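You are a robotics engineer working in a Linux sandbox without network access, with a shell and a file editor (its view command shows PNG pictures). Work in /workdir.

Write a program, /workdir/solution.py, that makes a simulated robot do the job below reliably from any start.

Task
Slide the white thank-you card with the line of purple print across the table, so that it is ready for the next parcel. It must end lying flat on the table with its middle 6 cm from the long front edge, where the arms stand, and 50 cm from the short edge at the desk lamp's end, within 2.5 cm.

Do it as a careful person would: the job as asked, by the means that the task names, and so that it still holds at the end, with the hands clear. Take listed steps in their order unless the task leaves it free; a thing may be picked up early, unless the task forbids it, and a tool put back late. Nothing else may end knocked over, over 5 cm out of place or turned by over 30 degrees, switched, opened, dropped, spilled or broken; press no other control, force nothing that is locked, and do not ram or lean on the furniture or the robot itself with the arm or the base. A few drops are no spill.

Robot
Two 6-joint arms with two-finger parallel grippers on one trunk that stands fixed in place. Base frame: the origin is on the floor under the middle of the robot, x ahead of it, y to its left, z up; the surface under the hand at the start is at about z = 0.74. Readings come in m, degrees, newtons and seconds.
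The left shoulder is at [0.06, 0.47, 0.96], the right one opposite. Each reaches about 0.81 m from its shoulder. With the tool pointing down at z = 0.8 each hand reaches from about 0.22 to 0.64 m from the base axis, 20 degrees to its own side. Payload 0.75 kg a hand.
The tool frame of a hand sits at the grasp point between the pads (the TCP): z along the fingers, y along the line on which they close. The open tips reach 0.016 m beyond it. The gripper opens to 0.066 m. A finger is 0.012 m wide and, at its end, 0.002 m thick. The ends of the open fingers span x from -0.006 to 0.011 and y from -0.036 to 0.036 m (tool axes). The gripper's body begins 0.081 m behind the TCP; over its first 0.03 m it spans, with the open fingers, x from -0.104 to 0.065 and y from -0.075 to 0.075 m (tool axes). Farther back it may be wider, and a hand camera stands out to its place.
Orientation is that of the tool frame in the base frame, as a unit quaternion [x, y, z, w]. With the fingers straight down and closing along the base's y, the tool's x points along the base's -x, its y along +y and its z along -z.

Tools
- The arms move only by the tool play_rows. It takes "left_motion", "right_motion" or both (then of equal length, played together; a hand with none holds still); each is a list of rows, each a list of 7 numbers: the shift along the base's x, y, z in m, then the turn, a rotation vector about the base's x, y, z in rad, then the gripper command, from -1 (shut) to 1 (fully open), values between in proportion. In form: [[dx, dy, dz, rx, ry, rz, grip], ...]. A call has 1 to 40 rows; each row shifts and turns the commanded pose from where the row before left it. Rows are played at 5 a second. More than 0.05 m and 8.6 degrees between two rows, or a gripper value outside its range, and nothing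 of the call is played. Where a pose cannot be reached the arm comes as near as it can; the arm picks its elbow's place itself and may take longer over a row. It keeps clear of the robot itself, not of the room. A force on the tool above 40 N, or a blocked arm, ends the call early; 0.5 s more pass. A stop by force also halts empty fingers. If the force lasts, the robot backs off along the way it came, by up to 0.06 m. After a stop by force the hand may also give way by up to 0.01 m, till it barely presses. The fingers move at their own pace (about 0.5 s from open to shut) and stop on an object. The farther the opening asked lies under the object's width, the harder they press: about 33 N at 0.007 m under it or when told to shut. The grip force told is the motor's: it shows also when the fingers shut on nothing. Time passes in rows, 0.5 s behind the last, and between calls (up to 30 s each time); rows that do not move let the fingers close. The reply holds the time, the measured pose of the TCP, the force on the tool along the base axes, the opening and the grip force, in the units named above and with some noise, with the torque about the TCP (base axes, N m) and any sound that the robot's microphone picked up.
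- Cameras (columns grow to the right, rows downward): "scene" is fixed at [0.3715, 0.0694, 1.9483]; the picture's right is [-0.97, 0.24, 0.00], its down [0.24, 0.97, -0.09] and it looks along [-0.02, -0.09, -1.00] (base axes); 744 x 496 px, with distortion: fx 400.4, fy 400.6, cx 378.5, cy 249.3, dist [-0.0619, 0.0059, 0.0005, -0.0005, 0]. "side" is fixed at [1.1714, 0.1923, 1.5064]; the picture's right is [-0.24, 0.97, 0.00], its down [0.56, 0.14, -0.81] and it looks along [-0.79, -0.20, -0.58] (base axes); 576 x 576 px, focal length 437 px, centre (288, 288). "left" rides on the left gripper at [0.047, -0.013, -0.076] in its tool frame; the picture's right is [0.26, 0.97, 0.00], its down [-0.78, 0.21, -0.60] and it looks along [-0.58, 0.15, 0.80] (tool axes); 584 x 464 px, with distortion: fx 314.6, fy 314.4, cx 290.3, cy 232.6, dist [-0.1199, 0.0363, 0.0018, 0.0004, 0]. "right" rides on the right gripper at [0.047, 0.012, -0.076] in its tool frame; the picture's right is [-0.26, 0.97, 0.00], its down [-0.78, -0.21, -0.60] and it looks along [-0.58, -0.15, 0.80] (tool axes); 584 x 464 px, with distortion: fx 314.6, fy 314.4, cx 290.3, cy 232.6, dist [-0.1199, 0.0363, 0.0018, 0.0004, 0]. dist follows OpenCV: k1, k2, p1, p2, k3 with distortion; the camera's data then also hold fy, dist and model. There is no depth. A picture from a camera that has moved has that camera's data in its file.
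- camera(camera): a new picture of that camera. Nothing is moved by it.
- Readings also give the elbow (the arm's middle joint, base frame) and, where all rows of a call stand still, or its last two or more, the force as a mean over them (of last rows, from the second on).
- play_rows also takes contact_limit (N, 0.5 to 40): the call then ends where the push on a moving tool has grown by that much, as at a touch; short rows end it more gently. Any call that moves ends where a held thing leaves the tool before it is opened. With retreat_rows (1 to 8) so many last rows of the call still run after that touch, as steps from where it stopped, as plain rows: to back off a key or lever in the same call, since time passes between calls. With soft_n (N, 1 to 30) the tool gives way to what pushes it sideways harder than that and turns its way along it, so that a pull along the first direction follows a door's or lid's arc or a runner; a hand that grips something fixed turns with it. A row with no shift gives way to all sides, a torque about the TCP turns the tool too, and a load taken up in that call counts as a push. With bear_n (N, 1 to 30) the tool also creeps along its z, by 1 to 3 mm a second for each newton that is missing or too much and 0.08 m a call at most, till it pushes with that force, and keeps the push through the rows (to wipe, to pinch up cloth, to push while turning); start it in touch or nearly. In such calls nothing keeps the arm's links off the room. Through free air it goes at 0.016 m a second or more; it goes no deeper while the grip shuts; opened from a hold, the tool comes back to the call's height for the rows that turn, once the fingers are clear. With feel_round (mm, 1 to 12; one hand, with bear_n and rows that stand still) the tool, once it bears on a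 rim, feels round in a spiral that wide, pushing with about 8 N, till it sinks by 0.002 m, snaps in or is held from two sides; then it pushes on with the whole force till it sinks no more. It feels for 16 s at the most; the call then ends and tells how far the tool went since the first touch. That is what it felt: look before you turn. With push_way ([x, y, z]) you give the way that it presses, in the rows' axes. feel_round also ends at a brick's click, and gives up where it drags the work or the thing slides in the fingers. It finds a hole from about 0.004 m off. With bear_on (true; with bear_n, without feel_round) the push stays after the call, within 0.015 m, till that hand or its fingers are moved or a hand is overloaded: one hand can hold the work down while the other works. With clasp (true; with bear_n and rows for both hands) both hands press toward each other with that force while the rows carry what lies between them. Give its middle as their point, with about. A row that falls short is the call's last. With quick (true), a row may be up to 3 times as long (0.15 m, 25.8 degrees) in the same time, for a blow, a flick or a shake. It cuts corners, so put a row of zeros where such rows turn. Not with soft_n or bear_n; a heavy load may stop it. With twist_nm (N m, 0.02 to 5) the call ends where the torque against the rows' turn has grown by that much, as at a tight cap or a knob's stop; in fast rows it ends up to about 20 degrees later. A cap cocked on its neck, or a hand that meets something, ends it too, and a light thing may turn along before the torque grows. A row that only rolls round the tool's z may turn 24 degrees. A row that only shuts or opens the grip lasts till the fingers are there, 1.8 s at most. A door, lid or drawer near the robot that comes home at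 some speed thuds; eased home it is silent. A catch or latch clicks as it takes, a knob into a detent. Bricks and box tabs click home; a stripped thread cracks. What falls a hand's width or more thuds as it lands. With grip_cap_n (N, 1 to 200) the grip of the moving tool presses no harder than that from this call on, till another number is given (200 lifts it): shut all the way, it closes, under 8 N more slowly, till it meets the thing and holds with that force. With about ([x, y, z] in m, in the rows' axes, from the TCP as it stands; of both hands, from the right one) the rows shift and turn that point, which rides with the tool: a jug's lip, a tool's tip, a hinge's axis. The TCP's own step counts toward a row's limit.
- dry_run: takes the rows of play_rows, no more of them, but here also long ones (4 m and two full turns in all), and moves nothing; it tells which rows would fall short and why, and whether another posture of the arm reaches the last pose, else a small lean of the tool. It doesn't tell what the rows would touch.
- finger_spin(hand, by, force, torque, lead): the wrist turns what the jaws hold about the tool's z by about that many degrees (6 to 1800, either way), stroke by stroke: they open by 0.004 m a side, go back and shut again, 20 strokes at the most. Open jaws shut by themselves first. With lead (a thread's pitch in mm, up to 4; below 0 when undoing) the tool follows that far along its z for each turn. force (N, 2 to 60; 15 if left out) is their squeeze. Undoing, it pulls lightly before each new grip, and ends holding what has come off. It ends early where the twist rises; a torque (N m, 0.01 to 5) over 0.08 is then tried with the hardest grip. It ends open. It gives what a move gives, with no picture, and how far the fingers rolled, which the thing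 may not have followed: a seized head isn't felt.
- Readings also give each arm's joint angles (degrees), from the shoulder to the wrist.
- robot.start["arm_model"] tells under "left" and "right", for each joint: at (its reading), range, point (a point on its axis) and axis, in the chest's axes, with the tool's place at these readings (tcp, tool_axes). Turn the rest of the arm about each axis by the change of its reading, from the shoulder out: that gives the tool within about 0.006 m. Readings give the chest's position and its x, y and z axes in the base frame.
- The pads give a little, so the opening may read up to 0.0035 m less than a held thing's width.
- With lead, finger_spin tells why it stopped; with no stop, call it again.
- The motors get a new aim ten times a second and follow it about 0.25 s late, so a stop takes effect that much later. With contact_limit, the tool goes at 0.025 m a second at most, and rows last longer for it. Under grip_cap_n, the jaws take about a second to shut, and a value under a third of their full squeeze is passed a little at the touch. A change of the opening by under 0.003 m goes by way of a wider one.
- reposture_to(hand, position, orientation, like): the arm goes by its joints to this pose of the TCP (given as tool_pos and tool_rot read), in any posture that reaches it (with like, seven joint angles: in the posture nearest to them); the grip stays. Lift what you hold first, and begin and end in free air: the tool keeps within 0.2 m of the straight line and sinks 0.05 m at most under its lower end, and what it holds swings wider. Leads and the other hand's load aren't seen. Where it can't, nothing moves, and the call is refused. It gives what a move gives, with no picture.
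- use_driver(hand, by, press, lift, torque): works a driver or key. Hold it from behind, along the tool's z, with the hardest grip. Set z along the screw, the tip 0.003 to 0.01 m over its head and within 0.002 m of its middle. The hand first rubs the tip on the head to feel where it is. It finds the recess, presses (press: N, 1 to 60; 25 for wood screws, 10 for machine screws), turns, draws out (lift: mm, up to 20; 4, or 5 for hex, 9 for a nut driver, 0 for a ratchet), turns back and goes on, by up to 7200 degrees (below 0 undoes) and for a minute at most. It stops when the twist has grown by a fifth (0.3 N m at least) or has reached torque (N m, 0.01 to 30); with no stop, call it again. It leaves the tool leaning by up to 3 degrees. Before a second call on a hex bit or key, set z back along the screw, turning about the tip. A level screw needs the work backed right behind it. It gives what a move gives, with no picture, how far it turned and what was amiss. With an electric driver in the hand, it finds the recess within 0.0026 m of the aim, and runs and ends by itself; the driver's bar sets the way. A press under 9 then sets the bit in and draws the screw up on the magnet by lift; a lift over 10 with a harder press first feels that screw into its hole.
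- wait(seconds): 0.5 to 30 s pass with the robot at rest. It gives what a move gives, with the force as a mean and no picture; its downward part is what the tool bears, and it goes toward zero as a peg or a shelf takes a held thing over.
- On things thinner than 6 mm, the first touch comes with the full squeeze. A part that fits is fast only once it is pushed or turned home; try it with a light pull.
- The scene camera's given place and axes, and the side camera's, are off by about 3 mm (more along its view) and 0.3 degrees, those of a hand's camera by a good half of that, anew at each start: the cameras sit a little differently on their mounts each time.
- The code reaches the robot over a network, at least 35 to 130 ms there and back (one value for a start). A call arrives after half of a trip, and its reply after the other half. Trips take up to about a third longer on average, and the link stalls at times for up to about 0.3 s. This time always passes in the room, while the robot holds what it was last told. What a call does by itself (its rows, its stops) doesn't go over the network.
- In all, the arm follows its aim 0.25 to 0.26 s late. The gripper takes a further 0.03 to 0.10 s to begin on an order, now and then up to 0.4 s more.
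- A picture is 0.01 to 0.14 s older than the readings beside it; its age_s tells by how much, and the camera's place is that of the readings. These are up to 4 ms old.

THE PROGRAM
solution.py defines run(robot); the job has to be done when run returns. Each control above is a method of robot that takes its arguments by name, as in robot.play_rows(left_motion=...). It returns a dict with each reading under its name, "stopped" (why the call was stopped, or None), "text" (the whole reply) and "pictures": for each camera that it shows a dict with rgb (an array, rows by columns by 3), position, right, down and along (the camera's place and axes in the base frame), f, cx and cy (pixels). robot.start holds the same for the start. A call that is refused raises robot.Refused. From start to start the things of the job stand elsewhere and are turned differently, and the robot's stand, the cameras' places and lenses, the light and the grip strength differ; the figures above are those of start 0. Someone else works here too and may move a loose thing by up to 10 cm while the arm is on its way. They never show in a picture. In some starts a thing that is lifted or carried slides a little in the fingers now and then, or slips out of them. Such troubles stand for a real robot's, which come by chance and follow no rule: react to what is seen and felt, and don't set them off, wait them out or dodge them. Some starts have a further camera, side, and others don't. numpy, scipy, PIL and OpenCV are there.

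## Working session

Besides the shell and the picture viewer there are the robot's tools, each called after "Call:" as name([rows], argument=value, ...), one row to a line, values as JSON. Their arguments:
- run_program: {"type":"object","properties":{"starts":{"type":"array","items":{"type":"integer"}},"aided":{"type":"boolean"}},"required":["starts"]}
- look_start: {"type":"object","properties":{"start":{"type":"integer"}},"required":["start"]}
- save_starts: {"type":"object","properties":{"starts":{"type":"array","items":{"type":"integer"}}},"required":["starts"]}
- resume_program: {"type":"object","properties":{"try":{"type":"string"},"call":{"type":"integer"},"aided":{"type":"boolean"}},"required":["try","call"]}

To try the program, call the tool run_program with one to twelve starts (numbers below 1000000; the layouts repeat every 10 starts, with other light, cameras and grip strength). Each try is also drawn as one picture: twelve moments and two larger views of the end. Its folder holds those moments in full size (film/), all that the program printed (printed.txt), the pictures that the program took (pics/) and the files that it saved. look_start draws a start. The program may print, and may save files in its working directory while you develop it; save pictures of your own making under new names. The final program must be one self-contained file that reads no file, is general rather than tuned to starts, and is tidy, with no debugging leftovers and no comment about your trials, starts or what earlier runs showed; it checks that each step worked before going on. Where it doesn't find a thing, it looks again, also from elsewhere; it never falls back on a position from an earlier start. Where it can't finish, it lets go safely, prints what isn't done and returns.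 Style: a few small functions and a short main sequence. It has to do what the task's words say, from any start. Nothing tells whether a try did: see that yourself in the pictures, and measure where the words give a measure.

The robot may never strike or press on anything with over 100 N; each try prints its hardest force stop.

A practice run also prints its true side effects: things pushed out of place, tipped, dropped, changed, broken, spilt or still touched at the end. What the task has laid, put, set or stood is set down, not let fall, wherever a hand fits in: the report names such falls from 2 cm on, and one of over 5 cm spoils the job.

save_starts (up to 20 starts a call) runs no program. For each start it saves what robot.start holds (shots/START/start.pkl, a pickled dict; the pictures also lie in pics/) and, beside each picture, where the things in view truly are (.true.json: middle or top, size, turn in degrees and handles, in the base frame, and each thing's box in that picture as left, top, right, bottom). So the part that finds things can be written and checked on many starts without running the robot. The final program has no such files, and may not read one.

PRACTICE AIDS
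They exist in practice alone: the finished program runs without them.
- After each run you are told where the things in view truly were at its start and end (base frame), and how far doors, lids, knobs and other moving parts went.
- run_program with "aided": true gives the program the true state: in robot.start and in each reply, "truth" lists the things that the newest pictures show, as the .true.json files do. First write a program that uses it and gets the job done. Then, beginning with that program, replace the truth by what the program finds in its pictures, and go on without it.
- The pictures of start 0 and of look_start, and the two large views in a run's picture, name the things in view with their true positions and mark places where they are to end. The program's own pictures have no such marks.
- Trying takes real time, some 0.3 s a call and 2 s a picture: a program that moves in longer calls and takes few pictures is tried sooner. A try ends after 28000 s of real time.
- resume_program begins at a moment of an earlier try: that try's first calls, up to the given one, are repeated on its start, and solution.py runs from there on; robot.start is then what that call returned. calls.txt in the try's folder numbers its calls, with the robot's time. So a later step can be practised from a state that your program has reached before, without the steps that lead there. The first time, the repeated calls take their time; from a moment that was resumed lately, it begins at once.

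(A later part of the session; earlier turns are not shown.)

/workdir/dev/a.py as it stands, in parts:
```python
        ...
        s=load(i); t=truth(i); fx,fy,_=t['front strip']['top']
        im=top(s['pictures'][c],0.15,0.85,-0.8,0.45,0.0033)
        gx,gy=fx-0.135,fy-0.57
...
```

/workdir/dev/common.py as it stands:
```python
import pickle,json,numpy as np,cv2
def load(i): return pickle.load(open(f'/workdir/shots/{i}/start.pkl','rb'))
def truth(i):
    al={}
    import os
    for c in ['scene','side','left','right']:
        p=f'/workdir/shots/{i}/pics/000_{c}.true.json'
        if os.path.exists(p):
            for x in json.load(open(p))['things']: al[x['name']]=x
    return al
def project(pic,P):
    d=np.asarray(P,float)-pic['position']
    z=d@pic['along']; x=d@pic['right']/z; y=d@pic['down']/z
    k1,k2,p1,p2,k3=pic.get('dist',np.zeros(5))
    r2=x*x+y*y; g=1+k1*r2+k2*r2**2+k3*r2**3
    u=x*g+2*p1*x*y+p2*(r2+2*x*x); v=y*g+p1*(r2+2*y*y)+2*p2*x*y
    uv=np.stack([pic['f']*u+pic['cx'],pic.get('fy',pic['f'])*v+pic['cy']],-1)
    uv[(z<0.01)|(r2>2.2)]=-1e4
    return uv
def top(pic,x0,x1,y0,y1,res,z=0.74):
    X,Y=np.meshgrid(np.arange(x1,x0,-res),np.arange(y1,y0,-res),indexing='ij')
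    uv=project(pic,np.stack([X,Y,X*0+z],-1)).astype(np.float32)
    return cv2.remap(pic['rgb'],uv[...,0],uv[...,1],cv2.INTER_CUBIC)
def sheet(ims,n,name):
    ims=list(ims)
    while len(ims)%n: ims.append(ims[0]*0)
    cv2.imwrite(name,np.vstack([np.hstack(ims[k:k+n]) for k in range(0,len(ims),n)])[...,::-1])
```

```bash
cd /workdir && ls runs/003_start8 runs/003_start8/pics | head -70; head -c 2500 runs/003_start8/printed.txt; head -20 runs/003_start8/calls.txt | cut -c1-200
```

```text
runs/003_start8:
calls.txt
film
film.png
pics
printed.txt
solution.py

runs/003_start8/pics:
000_left.json
000_left.png
000_right.json
000_right.png
000_scene.json
000_scene.png
000_side.json
000_side.png
020_scene.json
020_scene.png
left {'left': np.float64(0.6855435799422236), 'right': np.float64(0.7031429442154702)} 38.86713659114274 [0.571 0.013] [ 0.46 -0.02]
park t 1.6 p [0.3353, -0.3723, 1.0034] F [11.9, 5.2, 1.5] q [19.6, -11.1, 0.0, 113.1, 0.0, 78.6, 19.4] stop None
clock: 1.6
left_tool_pos: [0.3948, 0.1369, 0.9234]
left_tool_rot: [0.001, 1.0, 0.004, -0.003]
left_wrist_force: [5.8, -5.2, 3.0]
left_torque: [0.27, 0.15, 0.01]
left_opening: 0.0659
left_finger_force: 0.1
left_joint angles: [44.9, 26.1, 0.0, 79.4, 0.0, 75.2, 44.7]
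left_elbow: [0.1907, 0.3391, 1.2047]
right_tool_pos: [0.3353, -0.3723, 1.0034]
right_tool_rot: [-0.001, 1.0, -0.003, -0.005]
right_wrist_force: [11.9, 5.2, 1.5]
right_torque: [0.22, -0.34, -0.06]
right_opening: 0.0661
right_finger_force: 0.0
right_joint angles: [19.6, -11.1, 0.0, 113.1, 0.0, 78.6, 19.4]
right_elbow: [0.061, -0.4685, 1.2652]
right joints allow a turn about the tool's z of: [150.0, -190.0]
chest position: [0.0001, 0.0001, 0.9599]
chest axes: [[1.0, 0.0, 0.0], [0.0, 1.0, 0.0], [0.0, 0.0, 1.0]] []
hover t 4.0 p [0.5614, 0.023, 0.8498] F [-16.7, 13.1, 2.3] q [40.5, 49.7, 0.0, 59.9, 7.4, 33.0, -10.8] stop None
cmd [0.56403933 0.02023574 0.85245765] [] {'name': 'order card', 'centre': [0.571, 0.013, 0.74], 'size': [0.127, 0.076, 0.0], 'yaw': -90.0, 'tilt': 0, 'foot_top_z': [0.74, 0.74]}
low t 5.0 p [0.5636, 0.0211, 0.7848] F [3.7, -2.8, 4.1] q [40.4, 56.5, 0.0, 60.3, 10.1, 25.2, -13.6] stop None
touch z expected [0.56403933 0.02023574 0.75245765]
step0 t 5.8 p [0.5634, 0.0212, 0.7798] F [-0.2, 0.1, 5.6] q [40.4, 57.0, 0.0, 60.3, 10.3, 24.7, -13.8] stop None
step1 t 6.6 p [0.5635, 0.0212, 0.7763] F [-0.9, 0.4, 4.3] q [40.4, 57.3, 0.0, 60.3, 10.5, 24.3, -14.0] stop None
step2 t 7.4 p [0.563, 0.0216, 0.7726] F [-1.9, 1.8, 4.4] q [40.4, 57.7, 0.0, 60.3, 10.5, 24.0, -14.0] stop None
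step3 t 8.2 p [0.5618, 0.0218, 0.7671] F [-9.7, 9.6, 5.7] q [40.5, 58.2, 0.0, 60.3, 10.5, 23.8, -14.0] stop None
step4 t 9.1 p [0.5614, 0.022, 0.7628] F [-10.3, 7.2, 5.5] q [40.5, 58.7, 0.0, 60.3, 10.8, 23.5, -14.4] stop None
step5 t 9.9 p [0.5607, 0.0227, 0.7577] F [-15.4, 12.7, 7.2] q [40.5, 59.2, 0.0, 60.2, 10.9, 23.2, -14.5] stop None
step6 t 10.7 p [0.5614, 0.022, 0.7554] F [-10.0, 6.7, 5.6] q [40.5, 59.5, 0.0, 60.2, 11.2, 22.7, -14.8] stop None
step7 t 11.5 p [0.5609, 0.0225, 0.7505] F [-16.0, 11.7, 8.1] q [40.5, 60.0, 0.0, 60.1, 11.3, 22.5, -14.9] stop None
step8 t 12.3 p [0.5615, 0.0219, 0.7506] F [-13.1, 11.2, 7.6] q [40.5, 60.1, 0.0, 60.0, 11.5, 22.1, -15.1] sto1 1.6 s play_rows
2 4.0 s play_rows
3 5.0 s play_rows
4 5.8 s play_rows
5 6.6 s play_rows
6 7.4 s play_rows
7 8.2 s play_rows
8 9.1 s play_rows
9 9.9 s play_rows
10 10.7 s play_rows
11 11.5 s play_rows
12 12.3 s play_rows
13 13.7 s play_rows
14 15.1 s play_rows
15 16.6 s play_rows
16 18.6 s play_rows
17 18.7 s camera
```

View /workdir/runs/003_start0/film.png

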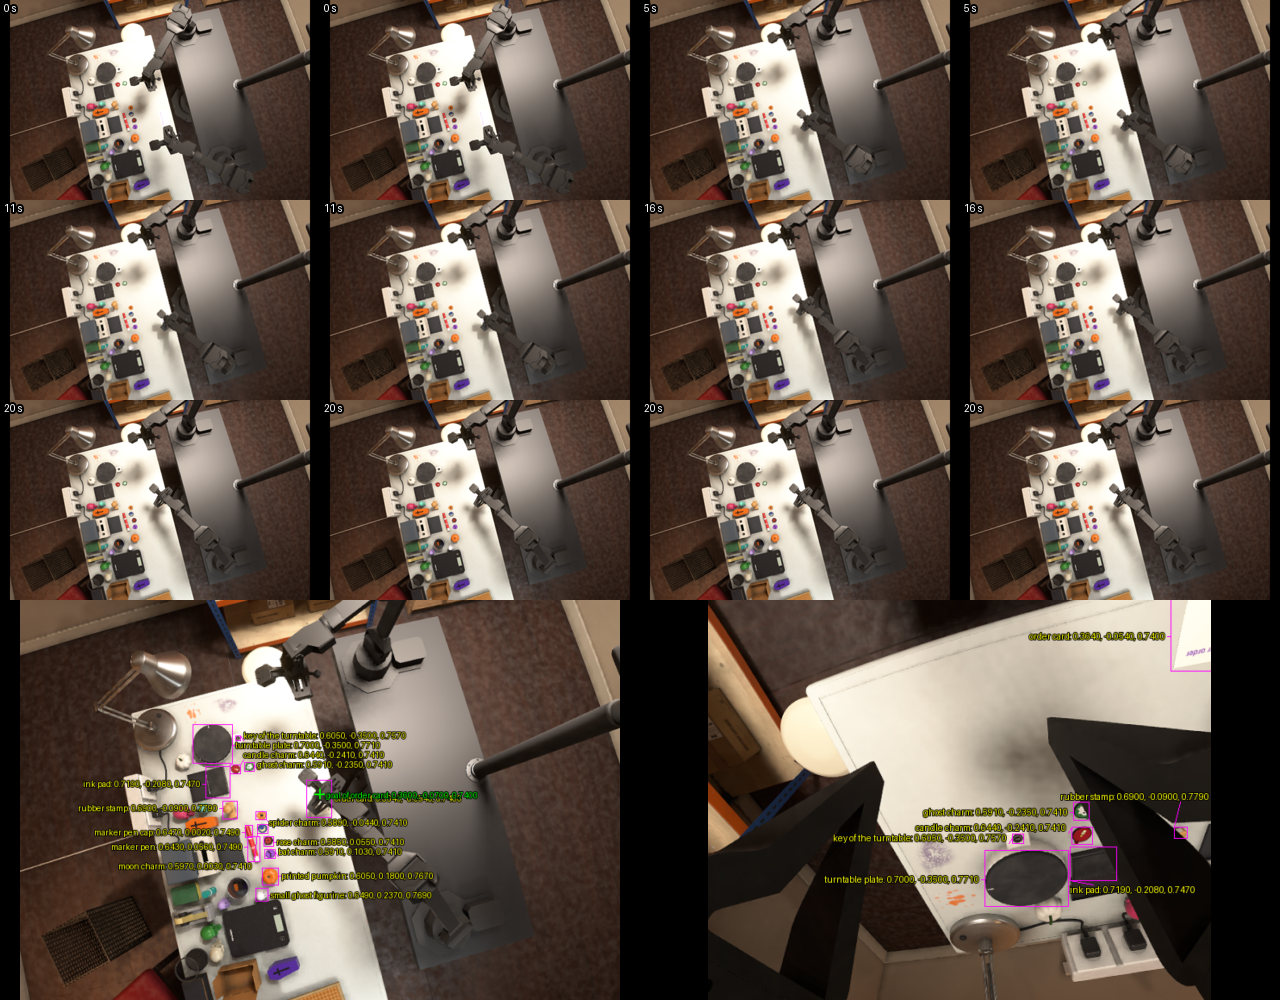

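```bash
cd /workdir && cat > solution.py <<'EOF'
import numpy as np, pickle
from scipy.spatial.transform import Rotation as Rot
SH={'left':np.array([0.06,0.47]),'right':np.array([0.06,-0.47])}
def pose(r,h): return np.array(r[h+'_tool_pos']),Rot.from_quat(r[h+'_tool_rot'])
def card(r):
    for t in r.get('truth',[]):
        if t['name']=='order card': return t['centre'][:2],t['yaw']
def run(robot):
    r=robot.start; log=[]
    T={t['name']:t for t in r['truth']}
    c=np.array(T['order card']['centre'][:2]); g=np.array(T['front strip']['top'][:2])+[-0.075,-0.07]
    far={h:max(np.linalg.norm(c-s),np.linalg.norm(g-s)) for h,s in SH.items()}
    h=min(far,key=far.get); o='left' if h=='right' else 'right'
    d0=(c+g)/2-SH[h]; d0/=np.linalg.norm(d0)
    y=np.r_[-d0[1],d0[0],0]; z=np.array([0,0,-1.]); down=Rot.from_matrix(np.c_[np.cross(y,z),y,z])
    def tool(xy,zz):
        d=xy-SH[h]; L=np.linalg.norm(d); d=d/L
        lean=np.arcsin(np.clip((L-0.55)/0.216,0,0.7))
        R=Rot.from_rotvec(np.r_[d[1],-d[0],0]*lean)*down
        return np.r_[xy,zz]-R.apply([0,0,0.016]),R
    cmd={k:pose(r,k) for k in SH}
    def go(h,p1,R1,tag,step=0.04,grip=-1,**k):
        p0,R0=cmd[h]
        w=(R1*R0.inv()).as_rotvec(); n=int(max(np.linalg.norm(p1-p0)/step,np.linalg.norm(w)/0.13))+1
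        r=robot.play_rows(**{h+'_motion':[[*((p1-p0)/n),*(w/n),grip]]*n},**k); cmd[h]=(p1,R1)
        show(tag,r,h); return r
    def show(tag,r,h):
        p,R=pose(r,h)
        print(tag,r['clock'],'tipz %.4f'%(p+R.apply([0,0,.016]))[2],'err',np.round((p-cmd[h][0])*1000,1),np.round(np.degrees((R*cmd[h][1].inv()).as_rotvec()),1),'F',r[h+'_wrist_force'],r['stopped'],card(r))
        log.append((tag,r))
    def look(tag,cams):
        for k in cams:
            q=robot.camera(camera=k); log.append((tag+'_'+k,q))
    go(o,np.array([0.30,SH[o][1]*0.8,1.0]),cmd[o][1],'park',grip=1)
    for zz in (0.92,0.84,0.78):
        go(h,*tool(c,zz),'hover'); look('h%d'%(zz*100),[h])
    r=robot.wait(seconds=1); show('wait',r,h)
    c=np.array(card(r)[0])
    for zz in (0.78,0.76,0.75,0.745,0.74,0.735,0.73,0.725,0.72): r=go(h,*tool(c,zz),'down',step=0.005)
    look('touch',[h,'scene'])
    for k in (1,2,3): r=go(h,*tool(c+(g-c)*k/3,0.72),'slide',step=0.01)
    look('slid',[h])
    for zz in (0.73,0.74,0.75,0.76,0.78,0.84,0.92):
        r=go(h,*tool(g,zz),'up',step=0.02)
    r=robot.wait(seconds=1); show('wait',r,h)
    look('up',[h])
    go(h,np.array([0.30,SH[h][1]*0.8,1.0]),down,'park')
    look('end',['scene'])
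    print(h,g)
    pickle.dump(log,open('log.pkl','wb'))
EOF
```

```text
(no output)
```

Call:
run_program(starts=[5,8], aided=true)

```text
start 5: the program ran to its end; ended at 35 s after 34 calls; force stops 0; side effects: none; picture: runs/004_start5/film.png
truly, at the start (base frame, m): order card middle [0.394, 0.104, 0.74], turned -90.0 degrees; front strip top [0.435, 0.0, 0.74], turned -90.0 degrees; printed pumpkin middle [0.605, 0.18, 0.767], turned -90.0 degrees; postal scale tare button middle [0.614, 0.295, 0.759], slid to -0.0 (shut 0.0, open 0.002); bat charm middle [0.591, 0.102, 0.741], turned -80.0 degrees; small ghost figurine middle [0.649, 0.237, 0.769], turned -78.0 degrees; rose charm middle [0.585, 0.055, 0.741], turned -50.0 degrees; marker pen middle [0.643, 0.056, 0.749], turned 4.0 degrees; power key of the postal scale middle [0.614, 0.405, 0.759], slid to -0.0 (shut 0.0, open 0.002); broken-off print support middle [0.704, 0.19, 0.749], turned -90.0 degrees; moon charm middle [0.597, 0.003, 0.741], turned -110.0 degrees; scrap tin middle [0.72, 0.19, 0.765], turned -90.0 degrees; spider charm middle [0.589, -0.045, 0.741], turned -102.0 degrees; broken-off print support middle [0.72, 0.19, 0.749], turned -90.0 degrees; ghost charm middle [0.591, -0.235, 0.741], turned -72.0 degrees; postal scale middle [0.7, 0.35, 0.749], turned -90.0 degrees
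truly, at the end (base frame, m): order card middle [0.363, -0.064, 0.74], turned -91.0 degrees; front strip top [0.435, 0.0, 0.74], turned -90.0 degrees; key of the turntable middle [0.605, -0.35, 0.757], slid to -0.0 (shut 0.0, open 0.002); power key of the postal scale middle [0.614, 0.405, 0.759], slid to -0.0 (shut 0.0, open 0.002); postal scale tare button middle [0.614, 0.295, 0.759], slid to -0.0 (shut 0.0, open 0.002); ghost charm middle [0.591, -0.235, 0.741], turned -72.0 degrees; small coffin box lid middle [0.635, 0.511, 0.772], turned -90.0 degrees; printed pumpkin middle [0.605, 0.18, 0.767], turned -90.0 degrees; small coffin box middle [0.635, 0.511, 0.755], turned -90.0 degrees; small ghost figurine middle [0.649, 0.237, 0.769], turned -78.0 degrees
truly, parts that move: postal scale tare button slides from 0 (shut) to 2 (open) mm: -0 at the start, -0 to -0 on the way, -0 at the end; power key of the postal scale slides from 0 (shut) to 2 (open) mm: -0 at the start, -0 to -0 on the way, -0 at the end; key of the turntable slides from 0 (shut) to 2 (open) mm: -0 at the start, -0 to -0 on the way, -0 at the end
0.7886 err [ 3.  -0.3  8.6] [-1.1  0.2  0.1] F [4.4, -4.0, 5.1] None ([0.391, 0.099], -90.0)
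wait 8.0 tipz 0.7875 err [2.7 0.1 7.5] [-1.1  0.3  0.1] F [2.0, -2.8, 6.2] None ([0.364, 0.048], -90.0)
down 11.1 tipz 0.7844 err [0.6 4.1 4.4] [-0.8  0.7  0.1] F [-12.2, 19.3, 2.0] None ([0.364, 0.048], -90.0)
down 12.7 tipz 0.7671 err [1.2 2.8 7.1] [-0.8  0.7  0.1] F [-2.9, 5.3, 4.8] None ([0.364, 0.048], -90.0)
down 13.9 tipz 0.7575 err [1.8 2.  7.5] [-1.1  0.4  0.1] F [1.2, 0.2, 5.1] None ([0.364, 0.048], -90.0)
down 14.8 tipz 0.7537 err [1.8 1.4 8.7] [-1.2  0.5  0.1] F [3.8, -3.9, 5.8] None ([0.364, 0.048], -90.0)
down 15.8 tipz 0.7470 err [1.1 2.1 7. ] [-0.9  0.6  0.1] F [-1.7, 3.6, 5.9] None ([0.364, 0.048], -90.0)
down 16.7 tipz 0.7423 err [1.  2.3 7.3] [-1.   0.5  0.1] F [-1.5, 1.8, 5.6] None ([0.364, 0.048], -90.0)
down 17.7 tipz 0.7407 err [ 0.9  1.9 10.7] [-1.1  0.4  0.1] F [-3.3, 5.7, 9.6] None ([0.364, 0.047], -90.0)
down 18.7 tipz 0.7405 err [ 1.9  0.4 15.5] [-1.5  0.1  0.1] F [-0.8, 3.7, 14.7] None ([0.365, 0.046], -90.0)
down 19.6 tipz 0.7406 err [ 2.8 -0.6 20.6] [-1.7 -0.   0.1] F [-4.4, 7.9, 20.1] None ([0.366, 0.045], -90.0)
slide 21.1 tipz 0.7408 err [10.6  3.6 20.8] [-1.6 -0.4  0.5] F [-10.1, 23.1, 17.7] None ([0.373, 0.01], -90.0)
slide 22.5 tipz 0.7431 err [12.8  1.3 23. ] [-2.1 -0.9  0.1] F [3.4, 1.3, 18.6] None ([0.375, -0.031], -90.0)
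slide 23.8 tipz 0.7451 err [12.7  3.  24.9] [-1.7 -0.5  0. ] F [-6.0, 19.3, 18.8] None ([0.374, -0.068], -90.0)
up 24.6 tipz 0.7452 err [12.8  2.3 15. ] [-1.9 -0.6  0.4] F [6.9, -2.9, 10.3] None ([0.374, -0.069], -90.0)
up 25.4 tipz 0.7452 err [10.2  3.2  5.1] [-1.4 -0.2  0.3] F [2.8, 1.1, 3.8] None ([0.372, -0.068], -90.0)
up 26.2 tipz 0.7449 err [ 6.4  4.7 -5.1] [-0.5  0.3  0.1] F [11.9, -15.3, -1.7] None ([0.368, -0.066], -90.0)
up 26.9 tipz 0.7451 err [  2.6   6.9 -14.8] [ 0.5  0.8 -0. ] F [14.3, -21.3, -6.3] None ([0.364, -0.064], -90.0)
up 27.9 tipz 0.7557 err [ -1.4   9.4 -24.1] [ 1.4  1.5 -0.1] F [7.3, -11.2, -9.2] None ([0.363, -0.064], -91.0)
up 29.1 tipz 0.8124 err [ -1.6   7.9 -27.4] [ 1.9  2.  -0.1] F [-0.6, 4.2, -7.9] None ([0.363, -0.064], -91.0)
up 30.6 tipz 0.8926 err [  0.5   4.4 -27.2] [ 1.9  2.  -0.1] F [-1.7, 3.4, -9.2] None ([0.363, -0.064], -91.0)
wait 32.2 tipz 0.8938 err [  0.6   4.2 -26. ] [ 1.9  2.  -0.1] F [-1.0, 1.5, -8.3] None ([0.363, -0.064], -91.0)
park 35.2 tipz 0.9885 err [ 4.9 -4.4  4.5] [-1.3  0.9  0.2] F [13.6, -5.8, 2.6] None ([0.363, -0.064], -91.0)
left [ 0.36 -0.07]

start 8: the program ran to its end; ended at 34 s after 34 calls; force stops 0; side effects: none; picture: runs/004_start8/film.png
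truly, at the start (base frame, m): order card middle [0.571, 0.013, 0.74], turned -90.0 degrees; front strip top [0.535, 0.05, 0.74], turned -90.0 degrees; rose charm middle [0.685, 0.105, 0.741], turned -50.0 degrees; bat charm middle [0.691, 0.152, 0.741], turned -80.0 degrees; moon charm middle [0.697, 0.053, 0.741], turned -110.0 degrees; printed pumpkin middle [0.705, 0.23, 0.767], turned -90.0 degrees; spider charm middle [0.689, 0.005, 0.741], turned -102.0 degrees; marker pen middle [0.743, 0.106, 0.749], turned 4.0 degrees; ghost charm middle [0.691, -0.185, 0.741], turned -72.0 degrees; marker pen cap middle [0.747, 0.052, 0.749], turned 4.0 degrees; key of the turntable middle [0.705, -0.3, 0.757], slid to -0.0 (shut 0.0, open 0.002); postal scale tare button middle [0.714, 0.345, 0.759], slid to -0.0 (shut 0.0, open 0.002); small ghost figurine middle [0.749, 0.287, 0.769], turned -78.0 degrees; candle charm middle [0.744, -0.191, 0.741], turned -120.0 degrees
truly, at the end (base frame, m): order card middle [0.464, -0.018, 0.74], turned -91.0 degrees; front strip top [0.535, 0.05, 0.74], turned -90.0 degrees
truly, parts that move: key of the turntable slides from 0 (shut) to 2 (open) mm: -0 at the start, -0 to -0 on the way, -0 at the end; postal scale tare button slides from 0 (shut) to 2 (open) mm: -0 at the start, -0 to -0 on the way, -0 at the end; print key of the label printer slides from 0 (shut) to 2 (open) mm: -0 at the start, -0 to -0 on the way, -0 at the end
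2.8] [-0.5  0.6 -0.3] F [1.9, -2.3, 4.3] None ([0.571, 0.013], -90.0)
wait 8.2 tipz 0.7820 err [0.2 2.2 2. ] [-0.5  0.6 -0.3] F [2.7, -1.0, 4.3] None ([0.571, 0.013], -90.0)
down 9.0 tipz 0.7817 err [0.1 2.2 1.7] [-0.5  0.6 -0.3] F [0.6, 0.2, 5.0] None ([0.571, 0.013], -90.0)
down 10.6 tipz 0.7600 err [-2.2  3.   0.1] [-0.2  1.  -0.4] F [-9.3, 10.1, 5.4] None ([0.571, 0.013], -90.0)
down 11.8 tipz 0.7503 err [-2.4  3.   0.4] [-0.3  1.  -0.3] F [-10.7, 8.2, 6.0] None ([0.571, 0.013], -90.0)
down 12.8 tipz 0.7434 err [-2.8  3.1 -1.5] [-0.2  1.2 -0.3] F [-15.9, 13.5, 6.7] None ([0.571, 0.013], -90.0)
down 13.8 tipz 0.7388 err [-2.8  3.2 -1.1] [-0.2  1.2 -0.3] F [-15.1, 12.0, 7.1] None ([0.571, 0.013], -90.0)
down 14.8 tipz 0.7382 err [-1.7  2.3  3.2] [-0.4  0.8 -0.3] F [-9.7, 8.4, 6.1] None ([0.572, 0.012], -90.0)
down 15.9 tipz 0.7381 err [-0.1  1.4  8. ] [-0.8  0.4 -0.3] F [-11.6, 9.2, 9.5] None ([0.573, 0.011], -90.0)
down 16.9 tipz 0.7379 err [ 1.4 -0.1 12.7] [-1.1  0.  -0.2] F [-11.4, 10.0, 12.6] None ([0.575, 0.01], -90.0)
down 17.9 tipz 0.7377 err [ 3.  -1.3 17.4] [-1.4 -0.3 -0.3] F [-15.4, 13.3, 15.0] None ([0.576, 0.008], -90.0)
slide 19.5 tipz 0.7377 err [16.8  5.4 17.2] [-2.3 -1.8  0.3] F [17.4, -9.4, 4.9] None ([0.554, 0.003], -90.0)
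slide 20.9 tipz 0.7376 err [15.3  3.9 17.3] [-2.  -1.2  0.1] F [1.0, 6.5, 8.6] None ([0.516, -0.01], -91.0)
slide 22.3 tipz 0.7377 err [16.6  3.8 17.4] [-2.1 -1.4  0.3] F [12.1, -6.2, 7.3] None ([0.481, -0.022], -91.0)
up 23.2 tipz 0.7376 err [11.1  3.   7.4] [-1.4 -0.6 -0.1] F [9.6, -6.6, 3.4] None ([0.475, -0.022], -91.0)
up 24.0 tipz 0.7376 err [ 5.7  3.6 -2.5] [-0.7  0.2 -0.3] F [14.0, -14.0, -1.1] None ([0.47, -0.021], -91.0)
up 24.8 tipz 0.7379 err [  1.3   5.6 -12. ] [ 0.1  1.  -0.4] F [14.0, -15.8, -5.5] None ([0.466, -0.019], -91.0)
up 25.6 tipz 0.7381 err [ -2.    7.2 -21.7] [ 0.9  1.8 -0.5] F [14.7, -17.1, -9.2] None ([0.464, -0.018], -91.0)
up 26.6 tipz 0.7582 err [ -2.8   6.5 -21.6] [ 0.8  1.8 -0.4] F [14.5, -16.2, -8.4] None ([0.464, -0.018], -91.0)
up 27.9 tipz 0.8142 err [ -4.    6.7 -25.6] [ 1.3  2.4 -0.6] F [-1.7, 0.6, -7.7] None ([0.464, -0.018], -91.0)
up 29.5 tipz 0.8931 err [ -2.1   3.2 -26.7] [ 1.3  2.4 -0.5] F [-0.2, 0.8, -7.8] None ([0.464, -0.018], -91.0)
wait 31.1 tipz 0.8944 err [ -2.    3.1 -25.4] [ 1.3  2.3 -0.5] F [0.7, -0.4, -7.3] None ([0.464, -0.018], -91.0)
park 34.0 tipz 0.9916 err [ 1.9 -5.1  7.6] [-1.   0.8  0.1] F [9.6, -4.9, 2.0] None ([0.464, -0.018], -91.0)
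left [ 0.46 -0.02]
```

```bash
cd /workdir/dev && cat > b.py <<'EOF'
from common import *
import sys
ims=[]
for run in ['004_start5','004_start8']:
    log=pickle.load(open(f'/workdir/runs/{run}/log.pkl','rb'))
    for tag,r in log:
        for c,p in r['pictures'].items():
            if c in('left','right'):
                im=cv2.resize(p['rgb'],None,fx=0.8,fy=0.8,interpolation=cv2.INTER_AREA); cv2.putText(im,run+tag,(5,20),0,.6,(0,255,0),2); ims.append(im)
sheet(ims,3,'/workdir/pics/b.png')
EOF
python3 b.py
```

```text
(no output)
```

View /workdir/pics/b.png

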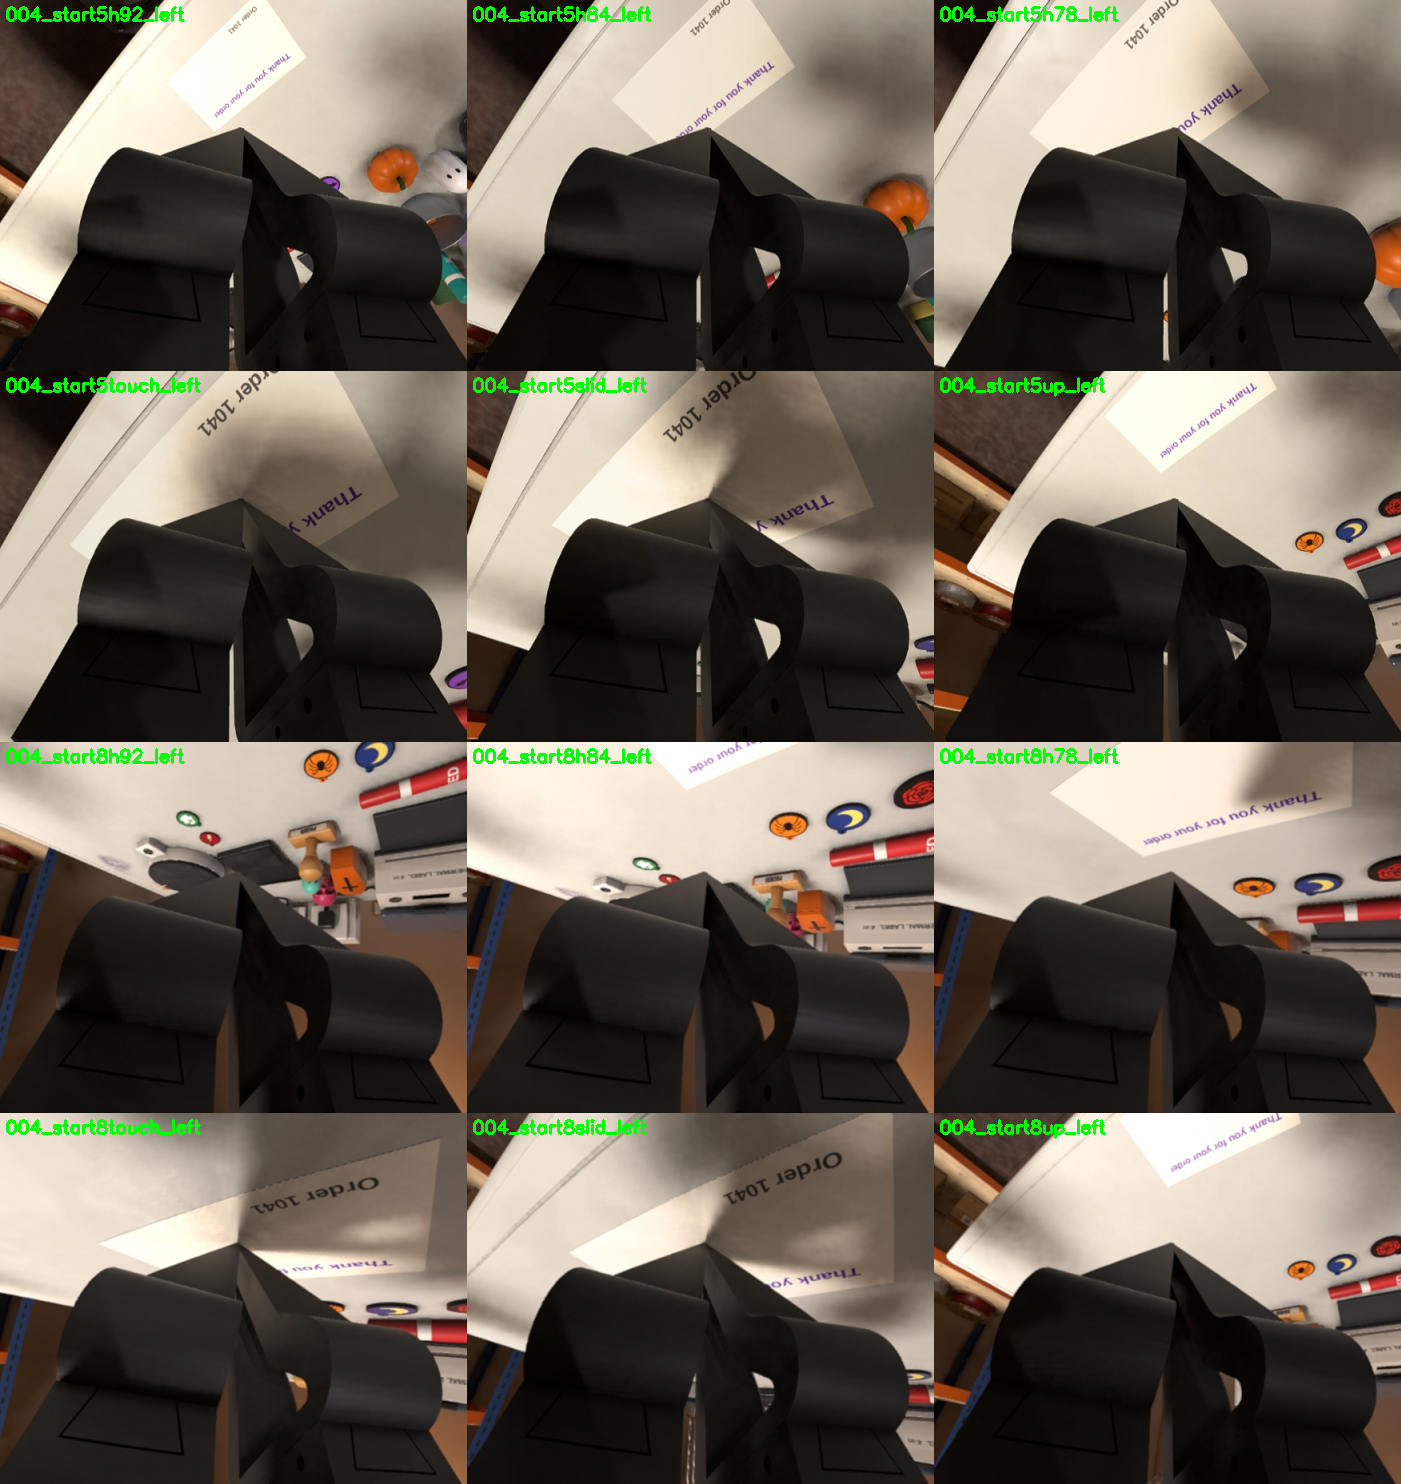

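```bash
cd /workdir/dev && cat > c.py <<'EOF'
from common import *
ims=[]
def card(r):
    for t in r.get('truth',[]):
        if t['name']=='order card': return np.array(t['centre'][:2]),t['yaw']
def add(p,c,yaw,tag):
    im=top(p,c[0]-0.1,c[0]+0.1001,c[1]-0.12,c[1]+0.1201,0.0008)[:250,:300].copy()
    a=np.radians(yaw); u=np.array([np.cos(a),np.sin(a)]); v=np.array([-u[1],u[0]])
    for s,t in((1,1),(1,-1),(-1,1),(-1,-1)):
        d=u*s*0.0635+v*t*0.038
        cv2.circle(im,(int((0.12-d[1])/0.0008),int((0.1-d[0])/0.0008)),2,(255,0,0),-1)
    cv2.putText(im,tag,(5,15),0,.5,(0,255,0),1); ims.append(im)
for run in ['004_start5','004_start8']:
    log=pickle.load(open(f'/workdir/runs/{run}/log.pkl','rb'))
    for tag,r in log:
        for c,p in r['pictures'].items():
            if card(r): add(p,*card(r),run[-1]+tag)
for i,c in((0,'scene'),(5,'scene'),(10,'scene'),(18,'scene'),(17,'side'),(12,'side')):
    t=truth(i)['order card']; add(load(i)['pictures'][c],np.array(t['centre'][:2]),t['yaw'],f'{i}{c}')
sheet(ims,5,'/workdir/pics/c.png')
EOF
python3 c.py
```

```text
(no output)
```

View /workdir/pics/c.png

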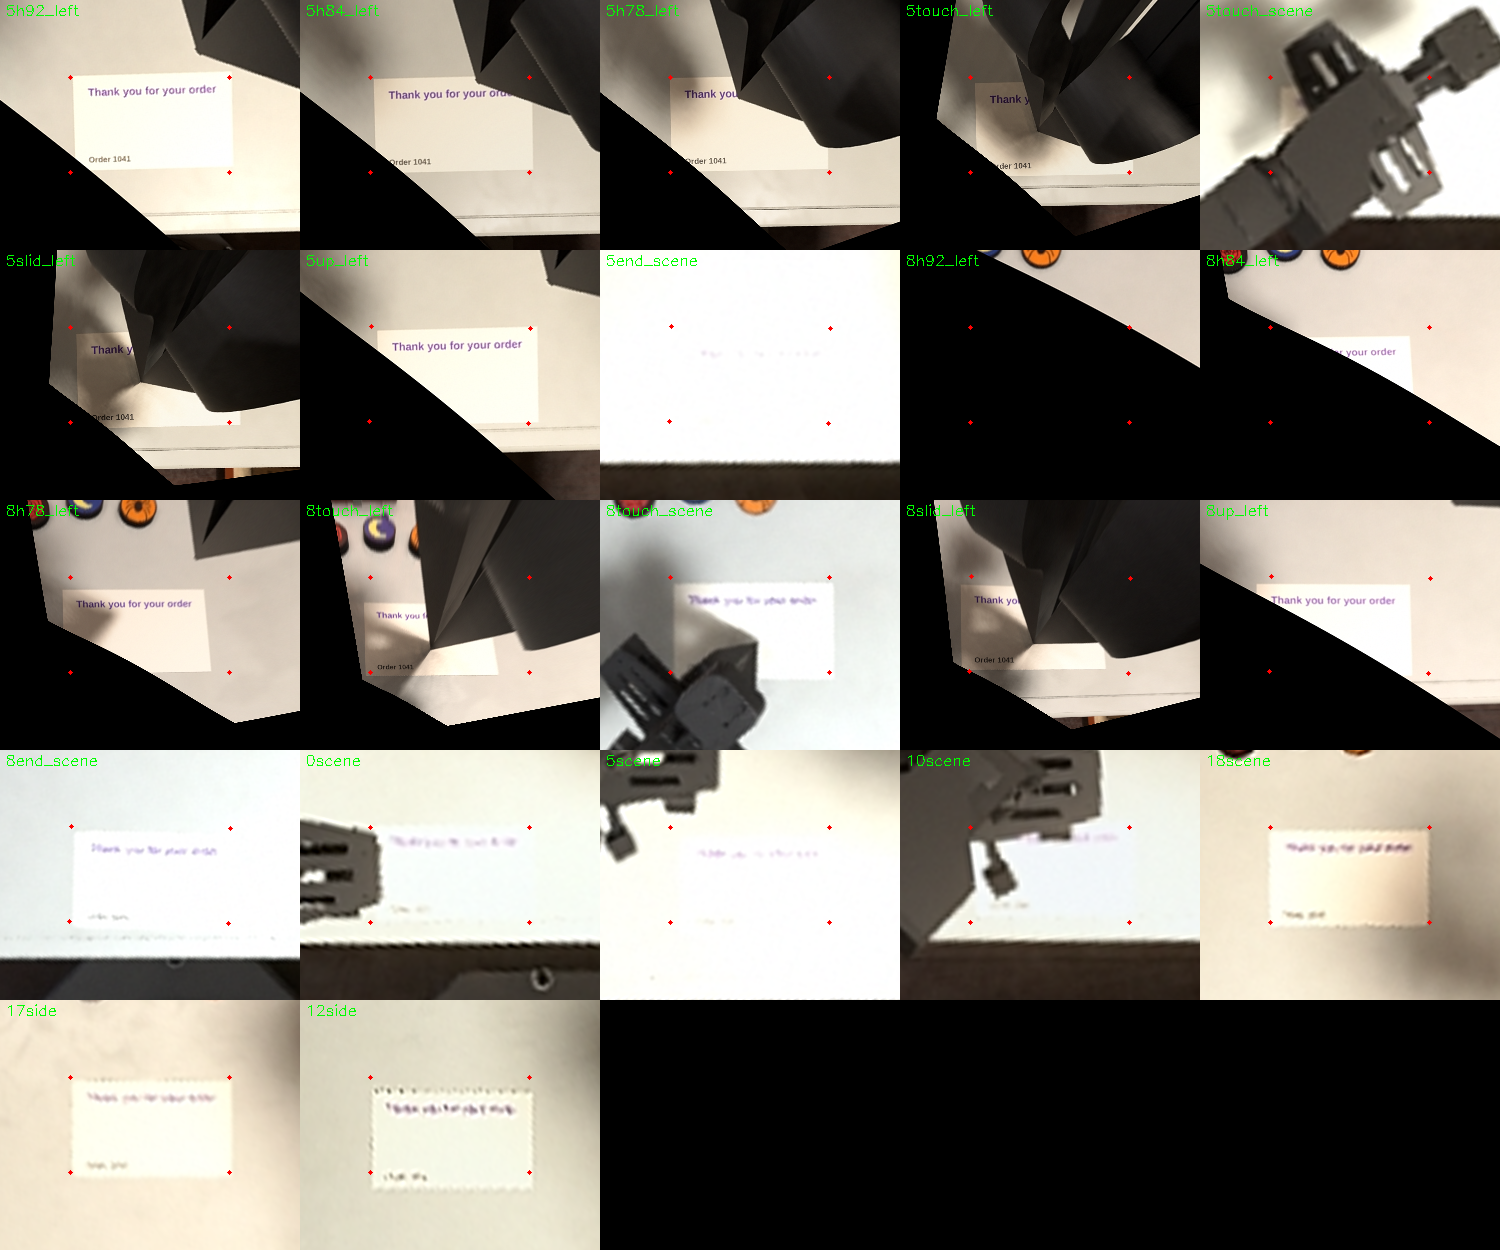

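Call:
save_starts(starts=[20,21,22,23,24,25,26,27,28,29,30,31,32,33,34,35,36,37,38,39])

```text
shots/20: start.pkl, pics/000_scene.true.json, pics/000_right.true.json, pics/000_left.true.json, pics/000_side.true.json
shots/21: start.pkl, pics/000_scene.true.json, pics/000_right.true.json, pics/000_left.true.json, pics/000_side.true.json
shots/22: start.pkl, pics/000_scene.true.json, pics/000_right.true.json, pics/000_left.true.json, pics/000_side.true.json
shots/23: start.pkl, pics/000_scene.true.json, pics/000_right.true.json, pics/000_left.true.json, pics/000_side.true.json
shots/24: start.pkl, pics/000_scene.true.json, pics/000_right.true.json, pics/000_left.true.json, pics/000_side.true.json
shots/25: start.pkl, pics/000_scene.true.json, pics/000_right.true.json, pics/000_left.true.json, pics/000_side.true.json
shots/26: start.pkl, pics/000_scene.true.json, pics/000_right.true.json, pics/000_left.true.json, pics/000_side.true.json
shots/27: start.pkl, pics/000_scene.true.json, pics/000_right.true.json, pics/000_left.true.json, pics/000_side.true.json
shots/28: start.pkl, pics/000_scene.true.json, pics/000_right.true.json, pics/000_left.true.json, pics/000_side.true.json
shots/29: start.pkl, pics/000_scene.true.json, pics/000_right.true.json, pics/000_left.true.json, pics/000_side.true.json
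shots/30: start.pkl, pics/000_scene.true.json, pics/000_right.true.json, pics/000_left.true.json, pics/000_side.true.json
shots/31: start.pkl, pics/000_scene.true.json, pics/000_right.true.json, pics/000_left.true.json, pics/000_side.true.json
shots/32: start.pkl, pics/000_scene.true.json, pics/000_right.true.json, pics/000_left.true.json, pics/000_side.true.json
shots/33: start.pkl, pics/000_scene.true.json, pics/000_right.true.json, pics/000_left.true.json, pics/000_side.true.json
shots/34: start.pkl, pics/000_scene.true.json, pics/000_right.true.json, pics/000_left.true.json, pics/000_side.true.json
shots/35: start.pkl, pics/000_scene.true.json, pics/000_right.true.json, pics/000_left.true.json, pics/000_side.true.json
shots/36: start.pkl, pics/000_scene.true.json, pics/000_right.true.json, pics/000_left.true.json, pics/000_side.true.json
shots/37: start.pkl, pics/000_scene.true.json, pics/000_right.true.json, pics/000_left.true.json, pics/000_side.true.json
shots/38: start.pkl, pics/000_scene.true.json, pics/000_right.true.json, pics/000_left.true.json, pics/000_side.true.json
shots/39: start.pkl, pics/000_scene.true.json, pics/000_right.true.json, pics/000_left.true.json, pics/000_side.true.json
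```

Call:
save_starts(starts=[1040,1041,1042,1043,1044,1045,1046,1047,1048,1049,52050,52051,52052,52053,52054,52055,52056,52057,52058,52059])

```text
shots/1040: start.pkl, pics/000_scene.true.json, pics/000_right.true.json, pics/000_left.true.json, pics/000_side.true.json
shots/1041: start.pkl, pics/000_scene.true.json, pics/000_right.true.json, pics/000_left.true.json, pics/000_side.true.json
shots/1042: start.pkl, pics/000_scene.true.json, pics/000_right.true.json, pics/000_left.true.json, pics/000_side.true.json
shots/1043: start.pkl, pics/000_scene.true.json, pics/000_right.true.json, pics/000_left.true.json, pics/000_side.true.json
shots/1044: start.pkl, pics/000_scene.true.json, pics/000_right.true.json, pics/000_left.true.json, pics/000_side.true.json
shots/1045: start.pkl, pics/000_scene.true.json, pics/000_right.true.json, pics/000_left.true.json, pics/000_side.true.json
shots/1046: start.pkl, pics/000_scene.true.json, pics/000_right.true.json, pics/000_left.true.json, pics/000_side.true.json
shots/1047: start.pkl, pics/000_scene.true.json, pics/000_right.true.json, pics/000_left.true.json, pics/000_side.true.json
shots/1048: start.pkl, pics/000_scene.true.json, pics/000_right.true.json, pics/000_left.true.json, pics/000_side.true.json
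shots/1049: start.pkl, pics/000_scene.true.json, pics/000_right.true.json, pics/000_left.true.json, pics/000_side.true.json
shots/52050: start.pkl, pics/000_scene.true.json, pics/000_right.true.json, pics/000_left.true.json, pics/000_side.true.json
shots/52051: start.pkl, pics/000_scene.true.json, pics/000_right.true.json, pics/000_left.true.json, pics/000_side.true.json
shots/52052: start.pkl, pics/000_scene.true.json, pics/000_right.true.json, pics/000_left.true.json, pics/000_side.true.json
shots/52053: start.pkl, pics/000_scene.true.json, pics/000_right.true.json, pics/000_left.true.json, pics/000_side.true.json
shots/52054: start.pkl, pics/000_scene.true.json, pics/000_right.true.json, pics/000_left.true.json, pics/000_side.true.json
shots/52055: start.pkl, pics/000_scene.true.json, pics/000_right.true.json, pics/000_left.true.json, pics/000_side.true.json
shots/52056: start.pkl, pics/000_scene.true.json, pics/000_right.true.json, pics/000_left.true.json, pics/000_side.true.json
shots/52057: start.pkl, pics/000_scene.true.json, pics/000_right.true.json, pics/000_left.true.json, pics/000_side.true.json
shots/52058: start.pkl, pics/000_scene.true.json, pics/000_right.true.json, pics/000_left.true.json, pics/000_side.true.json
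shots/52059: start.pkl, pics/000_scene.true.json, pics/000_right.true.json, pics/000_left.true.json, pics/000_side.true.json
```

```bash
cd /workdir && cat > dev/motion.py <<'EOF'
import numpy as np
from scipy.spatial.transform import Rotation
TABLE_Z = 0.74
SHOULDERS = {"left": np.array([0.06, 0.47]), "right": np.array([0.06, -0.47])}
PARK = {"left": np.array([0.28, 0.40, 0.98]), "right": np.array([0.26, -0.30, 0.98])}
TIP = np.array([0.008, 0.0, 0.016])
DOWN = Rotation.from_quat([0, 1, 0, 0])
def unit(v): return v/np.linalg.norm(v)
class Arm:
    def __init__(self, robot, side):
        self.robot, self.side, self.shoulder = robot, side, SHOULDERS[side]
        self.read(robot.start)
        self.aim, self.aim_rot = self.tip, self.rot
    def read(self, reply):
        self.reply=reply
        self.rot = Rotation.from_quat(reply[self.side + "_tool_rot"])
        self.tip = np.array(reply[self.side + "_tool_pos"]) + self.rot.apply(TIP)
    def move(self, tip, rot, step=0.04, grip=-1):
        turn = (rot * self.aim_rot.inv()).as_rotvec()
        shift = (tip - rot.apply(TIP)) - (self.aim - self.aim_rot.apply(TIP))
        count = int(max(np.linalg.norm(shift) / step, np.linalg.norm(turn) / 0.13)) + 1
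        row = [*(shift / count), *(turn / count), grip]
        reply = self.robot.play_rows(**{self.side + "_motion": [row] * count})
        self.read(reply)
        self.aim, self.aim_rot = (self.tip, self.rot) if reply["stopped"] else (tip, rot)
        return not reply["stopped"]
    def posture(self, xy, heading):
        out = xy - self.shoulder
        lean = np.arcsin(np.clip((np.linalg.norm(out) - 0.545) / 0.216, 0.0, 0.66))
        axis = unit(np.array([out[1], -out[0], 0.0]))
        return Rotation.from_rotvec(axis * lean) * Rotation.from_rotvec([0, 0, heading]) * DOWN
EOF
cat dev/motion.py > solution.py && cat >> solution.py <<'EOF'
import pickle
def card(r):
    for t in r.get('truth',[]):
        if t['name']=='order card': return np.array(t['centre'][:2]),t['yaw']
def run(robot):
    log=[]; rng=np.random.default_rng(int(abs(robot.start['left_tool_pos'][0])*1e4))
    T={t['name']:t for t in robot.start['truth']}
    g=np.array(T['front strip']['top'][:2])+[-0.075,-0.07]
    arms={s:Arm(robot,s) for s in SHOULDERS}
    def look(tag,k,a=None):
        q=robot.camera(camera=k); log.append((tag,k,q,None if a is None else a.tip.copy())); return card(q)
    for a in arms.values(): a.move(PARK[a.side],DOWN,grip=1)
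    c=(look('parked','scene') or (np.array(T['order card']['centre'][:2]),))[0]
    a=min(arms.values(),key=lambda a:max(np.linalg.norm(c-a.shoulder),np.linalg.norm(g-a.shoulder)))
    out=(c+g)/2-a.shoulder; head=np.arctan2(out[1],out[0])
    for k in range(3):
        off=rng.uniform(-1,1,2)*[0.015,0.03]
        p=c+off; R=a.posture(p,head)
        a.move(np.r_[p,TABLE_Z]-R.apply([0,0,0.09]),R); look('hover',a.side,a)
        a.move(np.r_[p,TABLE_Z+0.02],R,step=0.02)
        stalls=0; zs=[]
        while stalls<2 and a.aim[2]>TABLE_Z-0.04:
            z=a.tip[2]; a.move(a.aim-[0,0,0.004],R); stalls=stalls+1 if z-a.tip[2]<0.0013 else 0; zs.append(round(float(z-a.tip[2])*1000,1))
        look('touch',a.side,a); c=card(a.reply)[0] if card(a.reply) else c
        if np.all(np.abs(c-a.tip[:2])<[0.03,0.055]): break
        print('moved',c); a.move(a.aim+[0,0,0.09],R)
    print(a.side,'L %.3f'%np.linalg.norm(p-a.shoulder),zs,'tip %.4f aim %.4f'%(a.tip[2],a.aim[2]),'off',np.round((c-a.tip[:2])*1000),'F',a.reply[a.side+'_wrist_force'])
    e=g-(c-a.tip[:2])
    a.move(np.r_[e,a.aim[2]],a.posture(e,head),step=0.01); c1=look('slid',a.side,a)
    print('slid lag',np.round((a.tip-a.aim)*1000),'off',np.round((c1[0]-a.tip[:2])*1000),'err',np.round((c1[0]-g)*1000),c1[1],'F',a.reply[a.side+'_wrist_force'],'q5',a.reply[a.side+'_joint angles'][5])
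    a.move(a.aim+[0,0,0.09],a.aim_rot,step=0.048)
    a.move(np.r_[g,TABLE_Z+0.025]-a.aim_rot.apply([0,0,0.09]),a.aim_rot); c2=look('after',a.side,a)
    a.move(PARK[a.side],DOWN,grip=1); c2=look('end','scene') or c2
    print('final err',np.round((c2[0]-g)*1000),c2[1])
    pickle.dump(log,open('log.pkl','wb'))
EOF
cat > dev/pr.sh <<'EOF'
for d in /workdir/runs/$1_start*; do echo "== $(basename $d)"; cat $d/printed.txt; done
EOF
```

```text
(no output)
```

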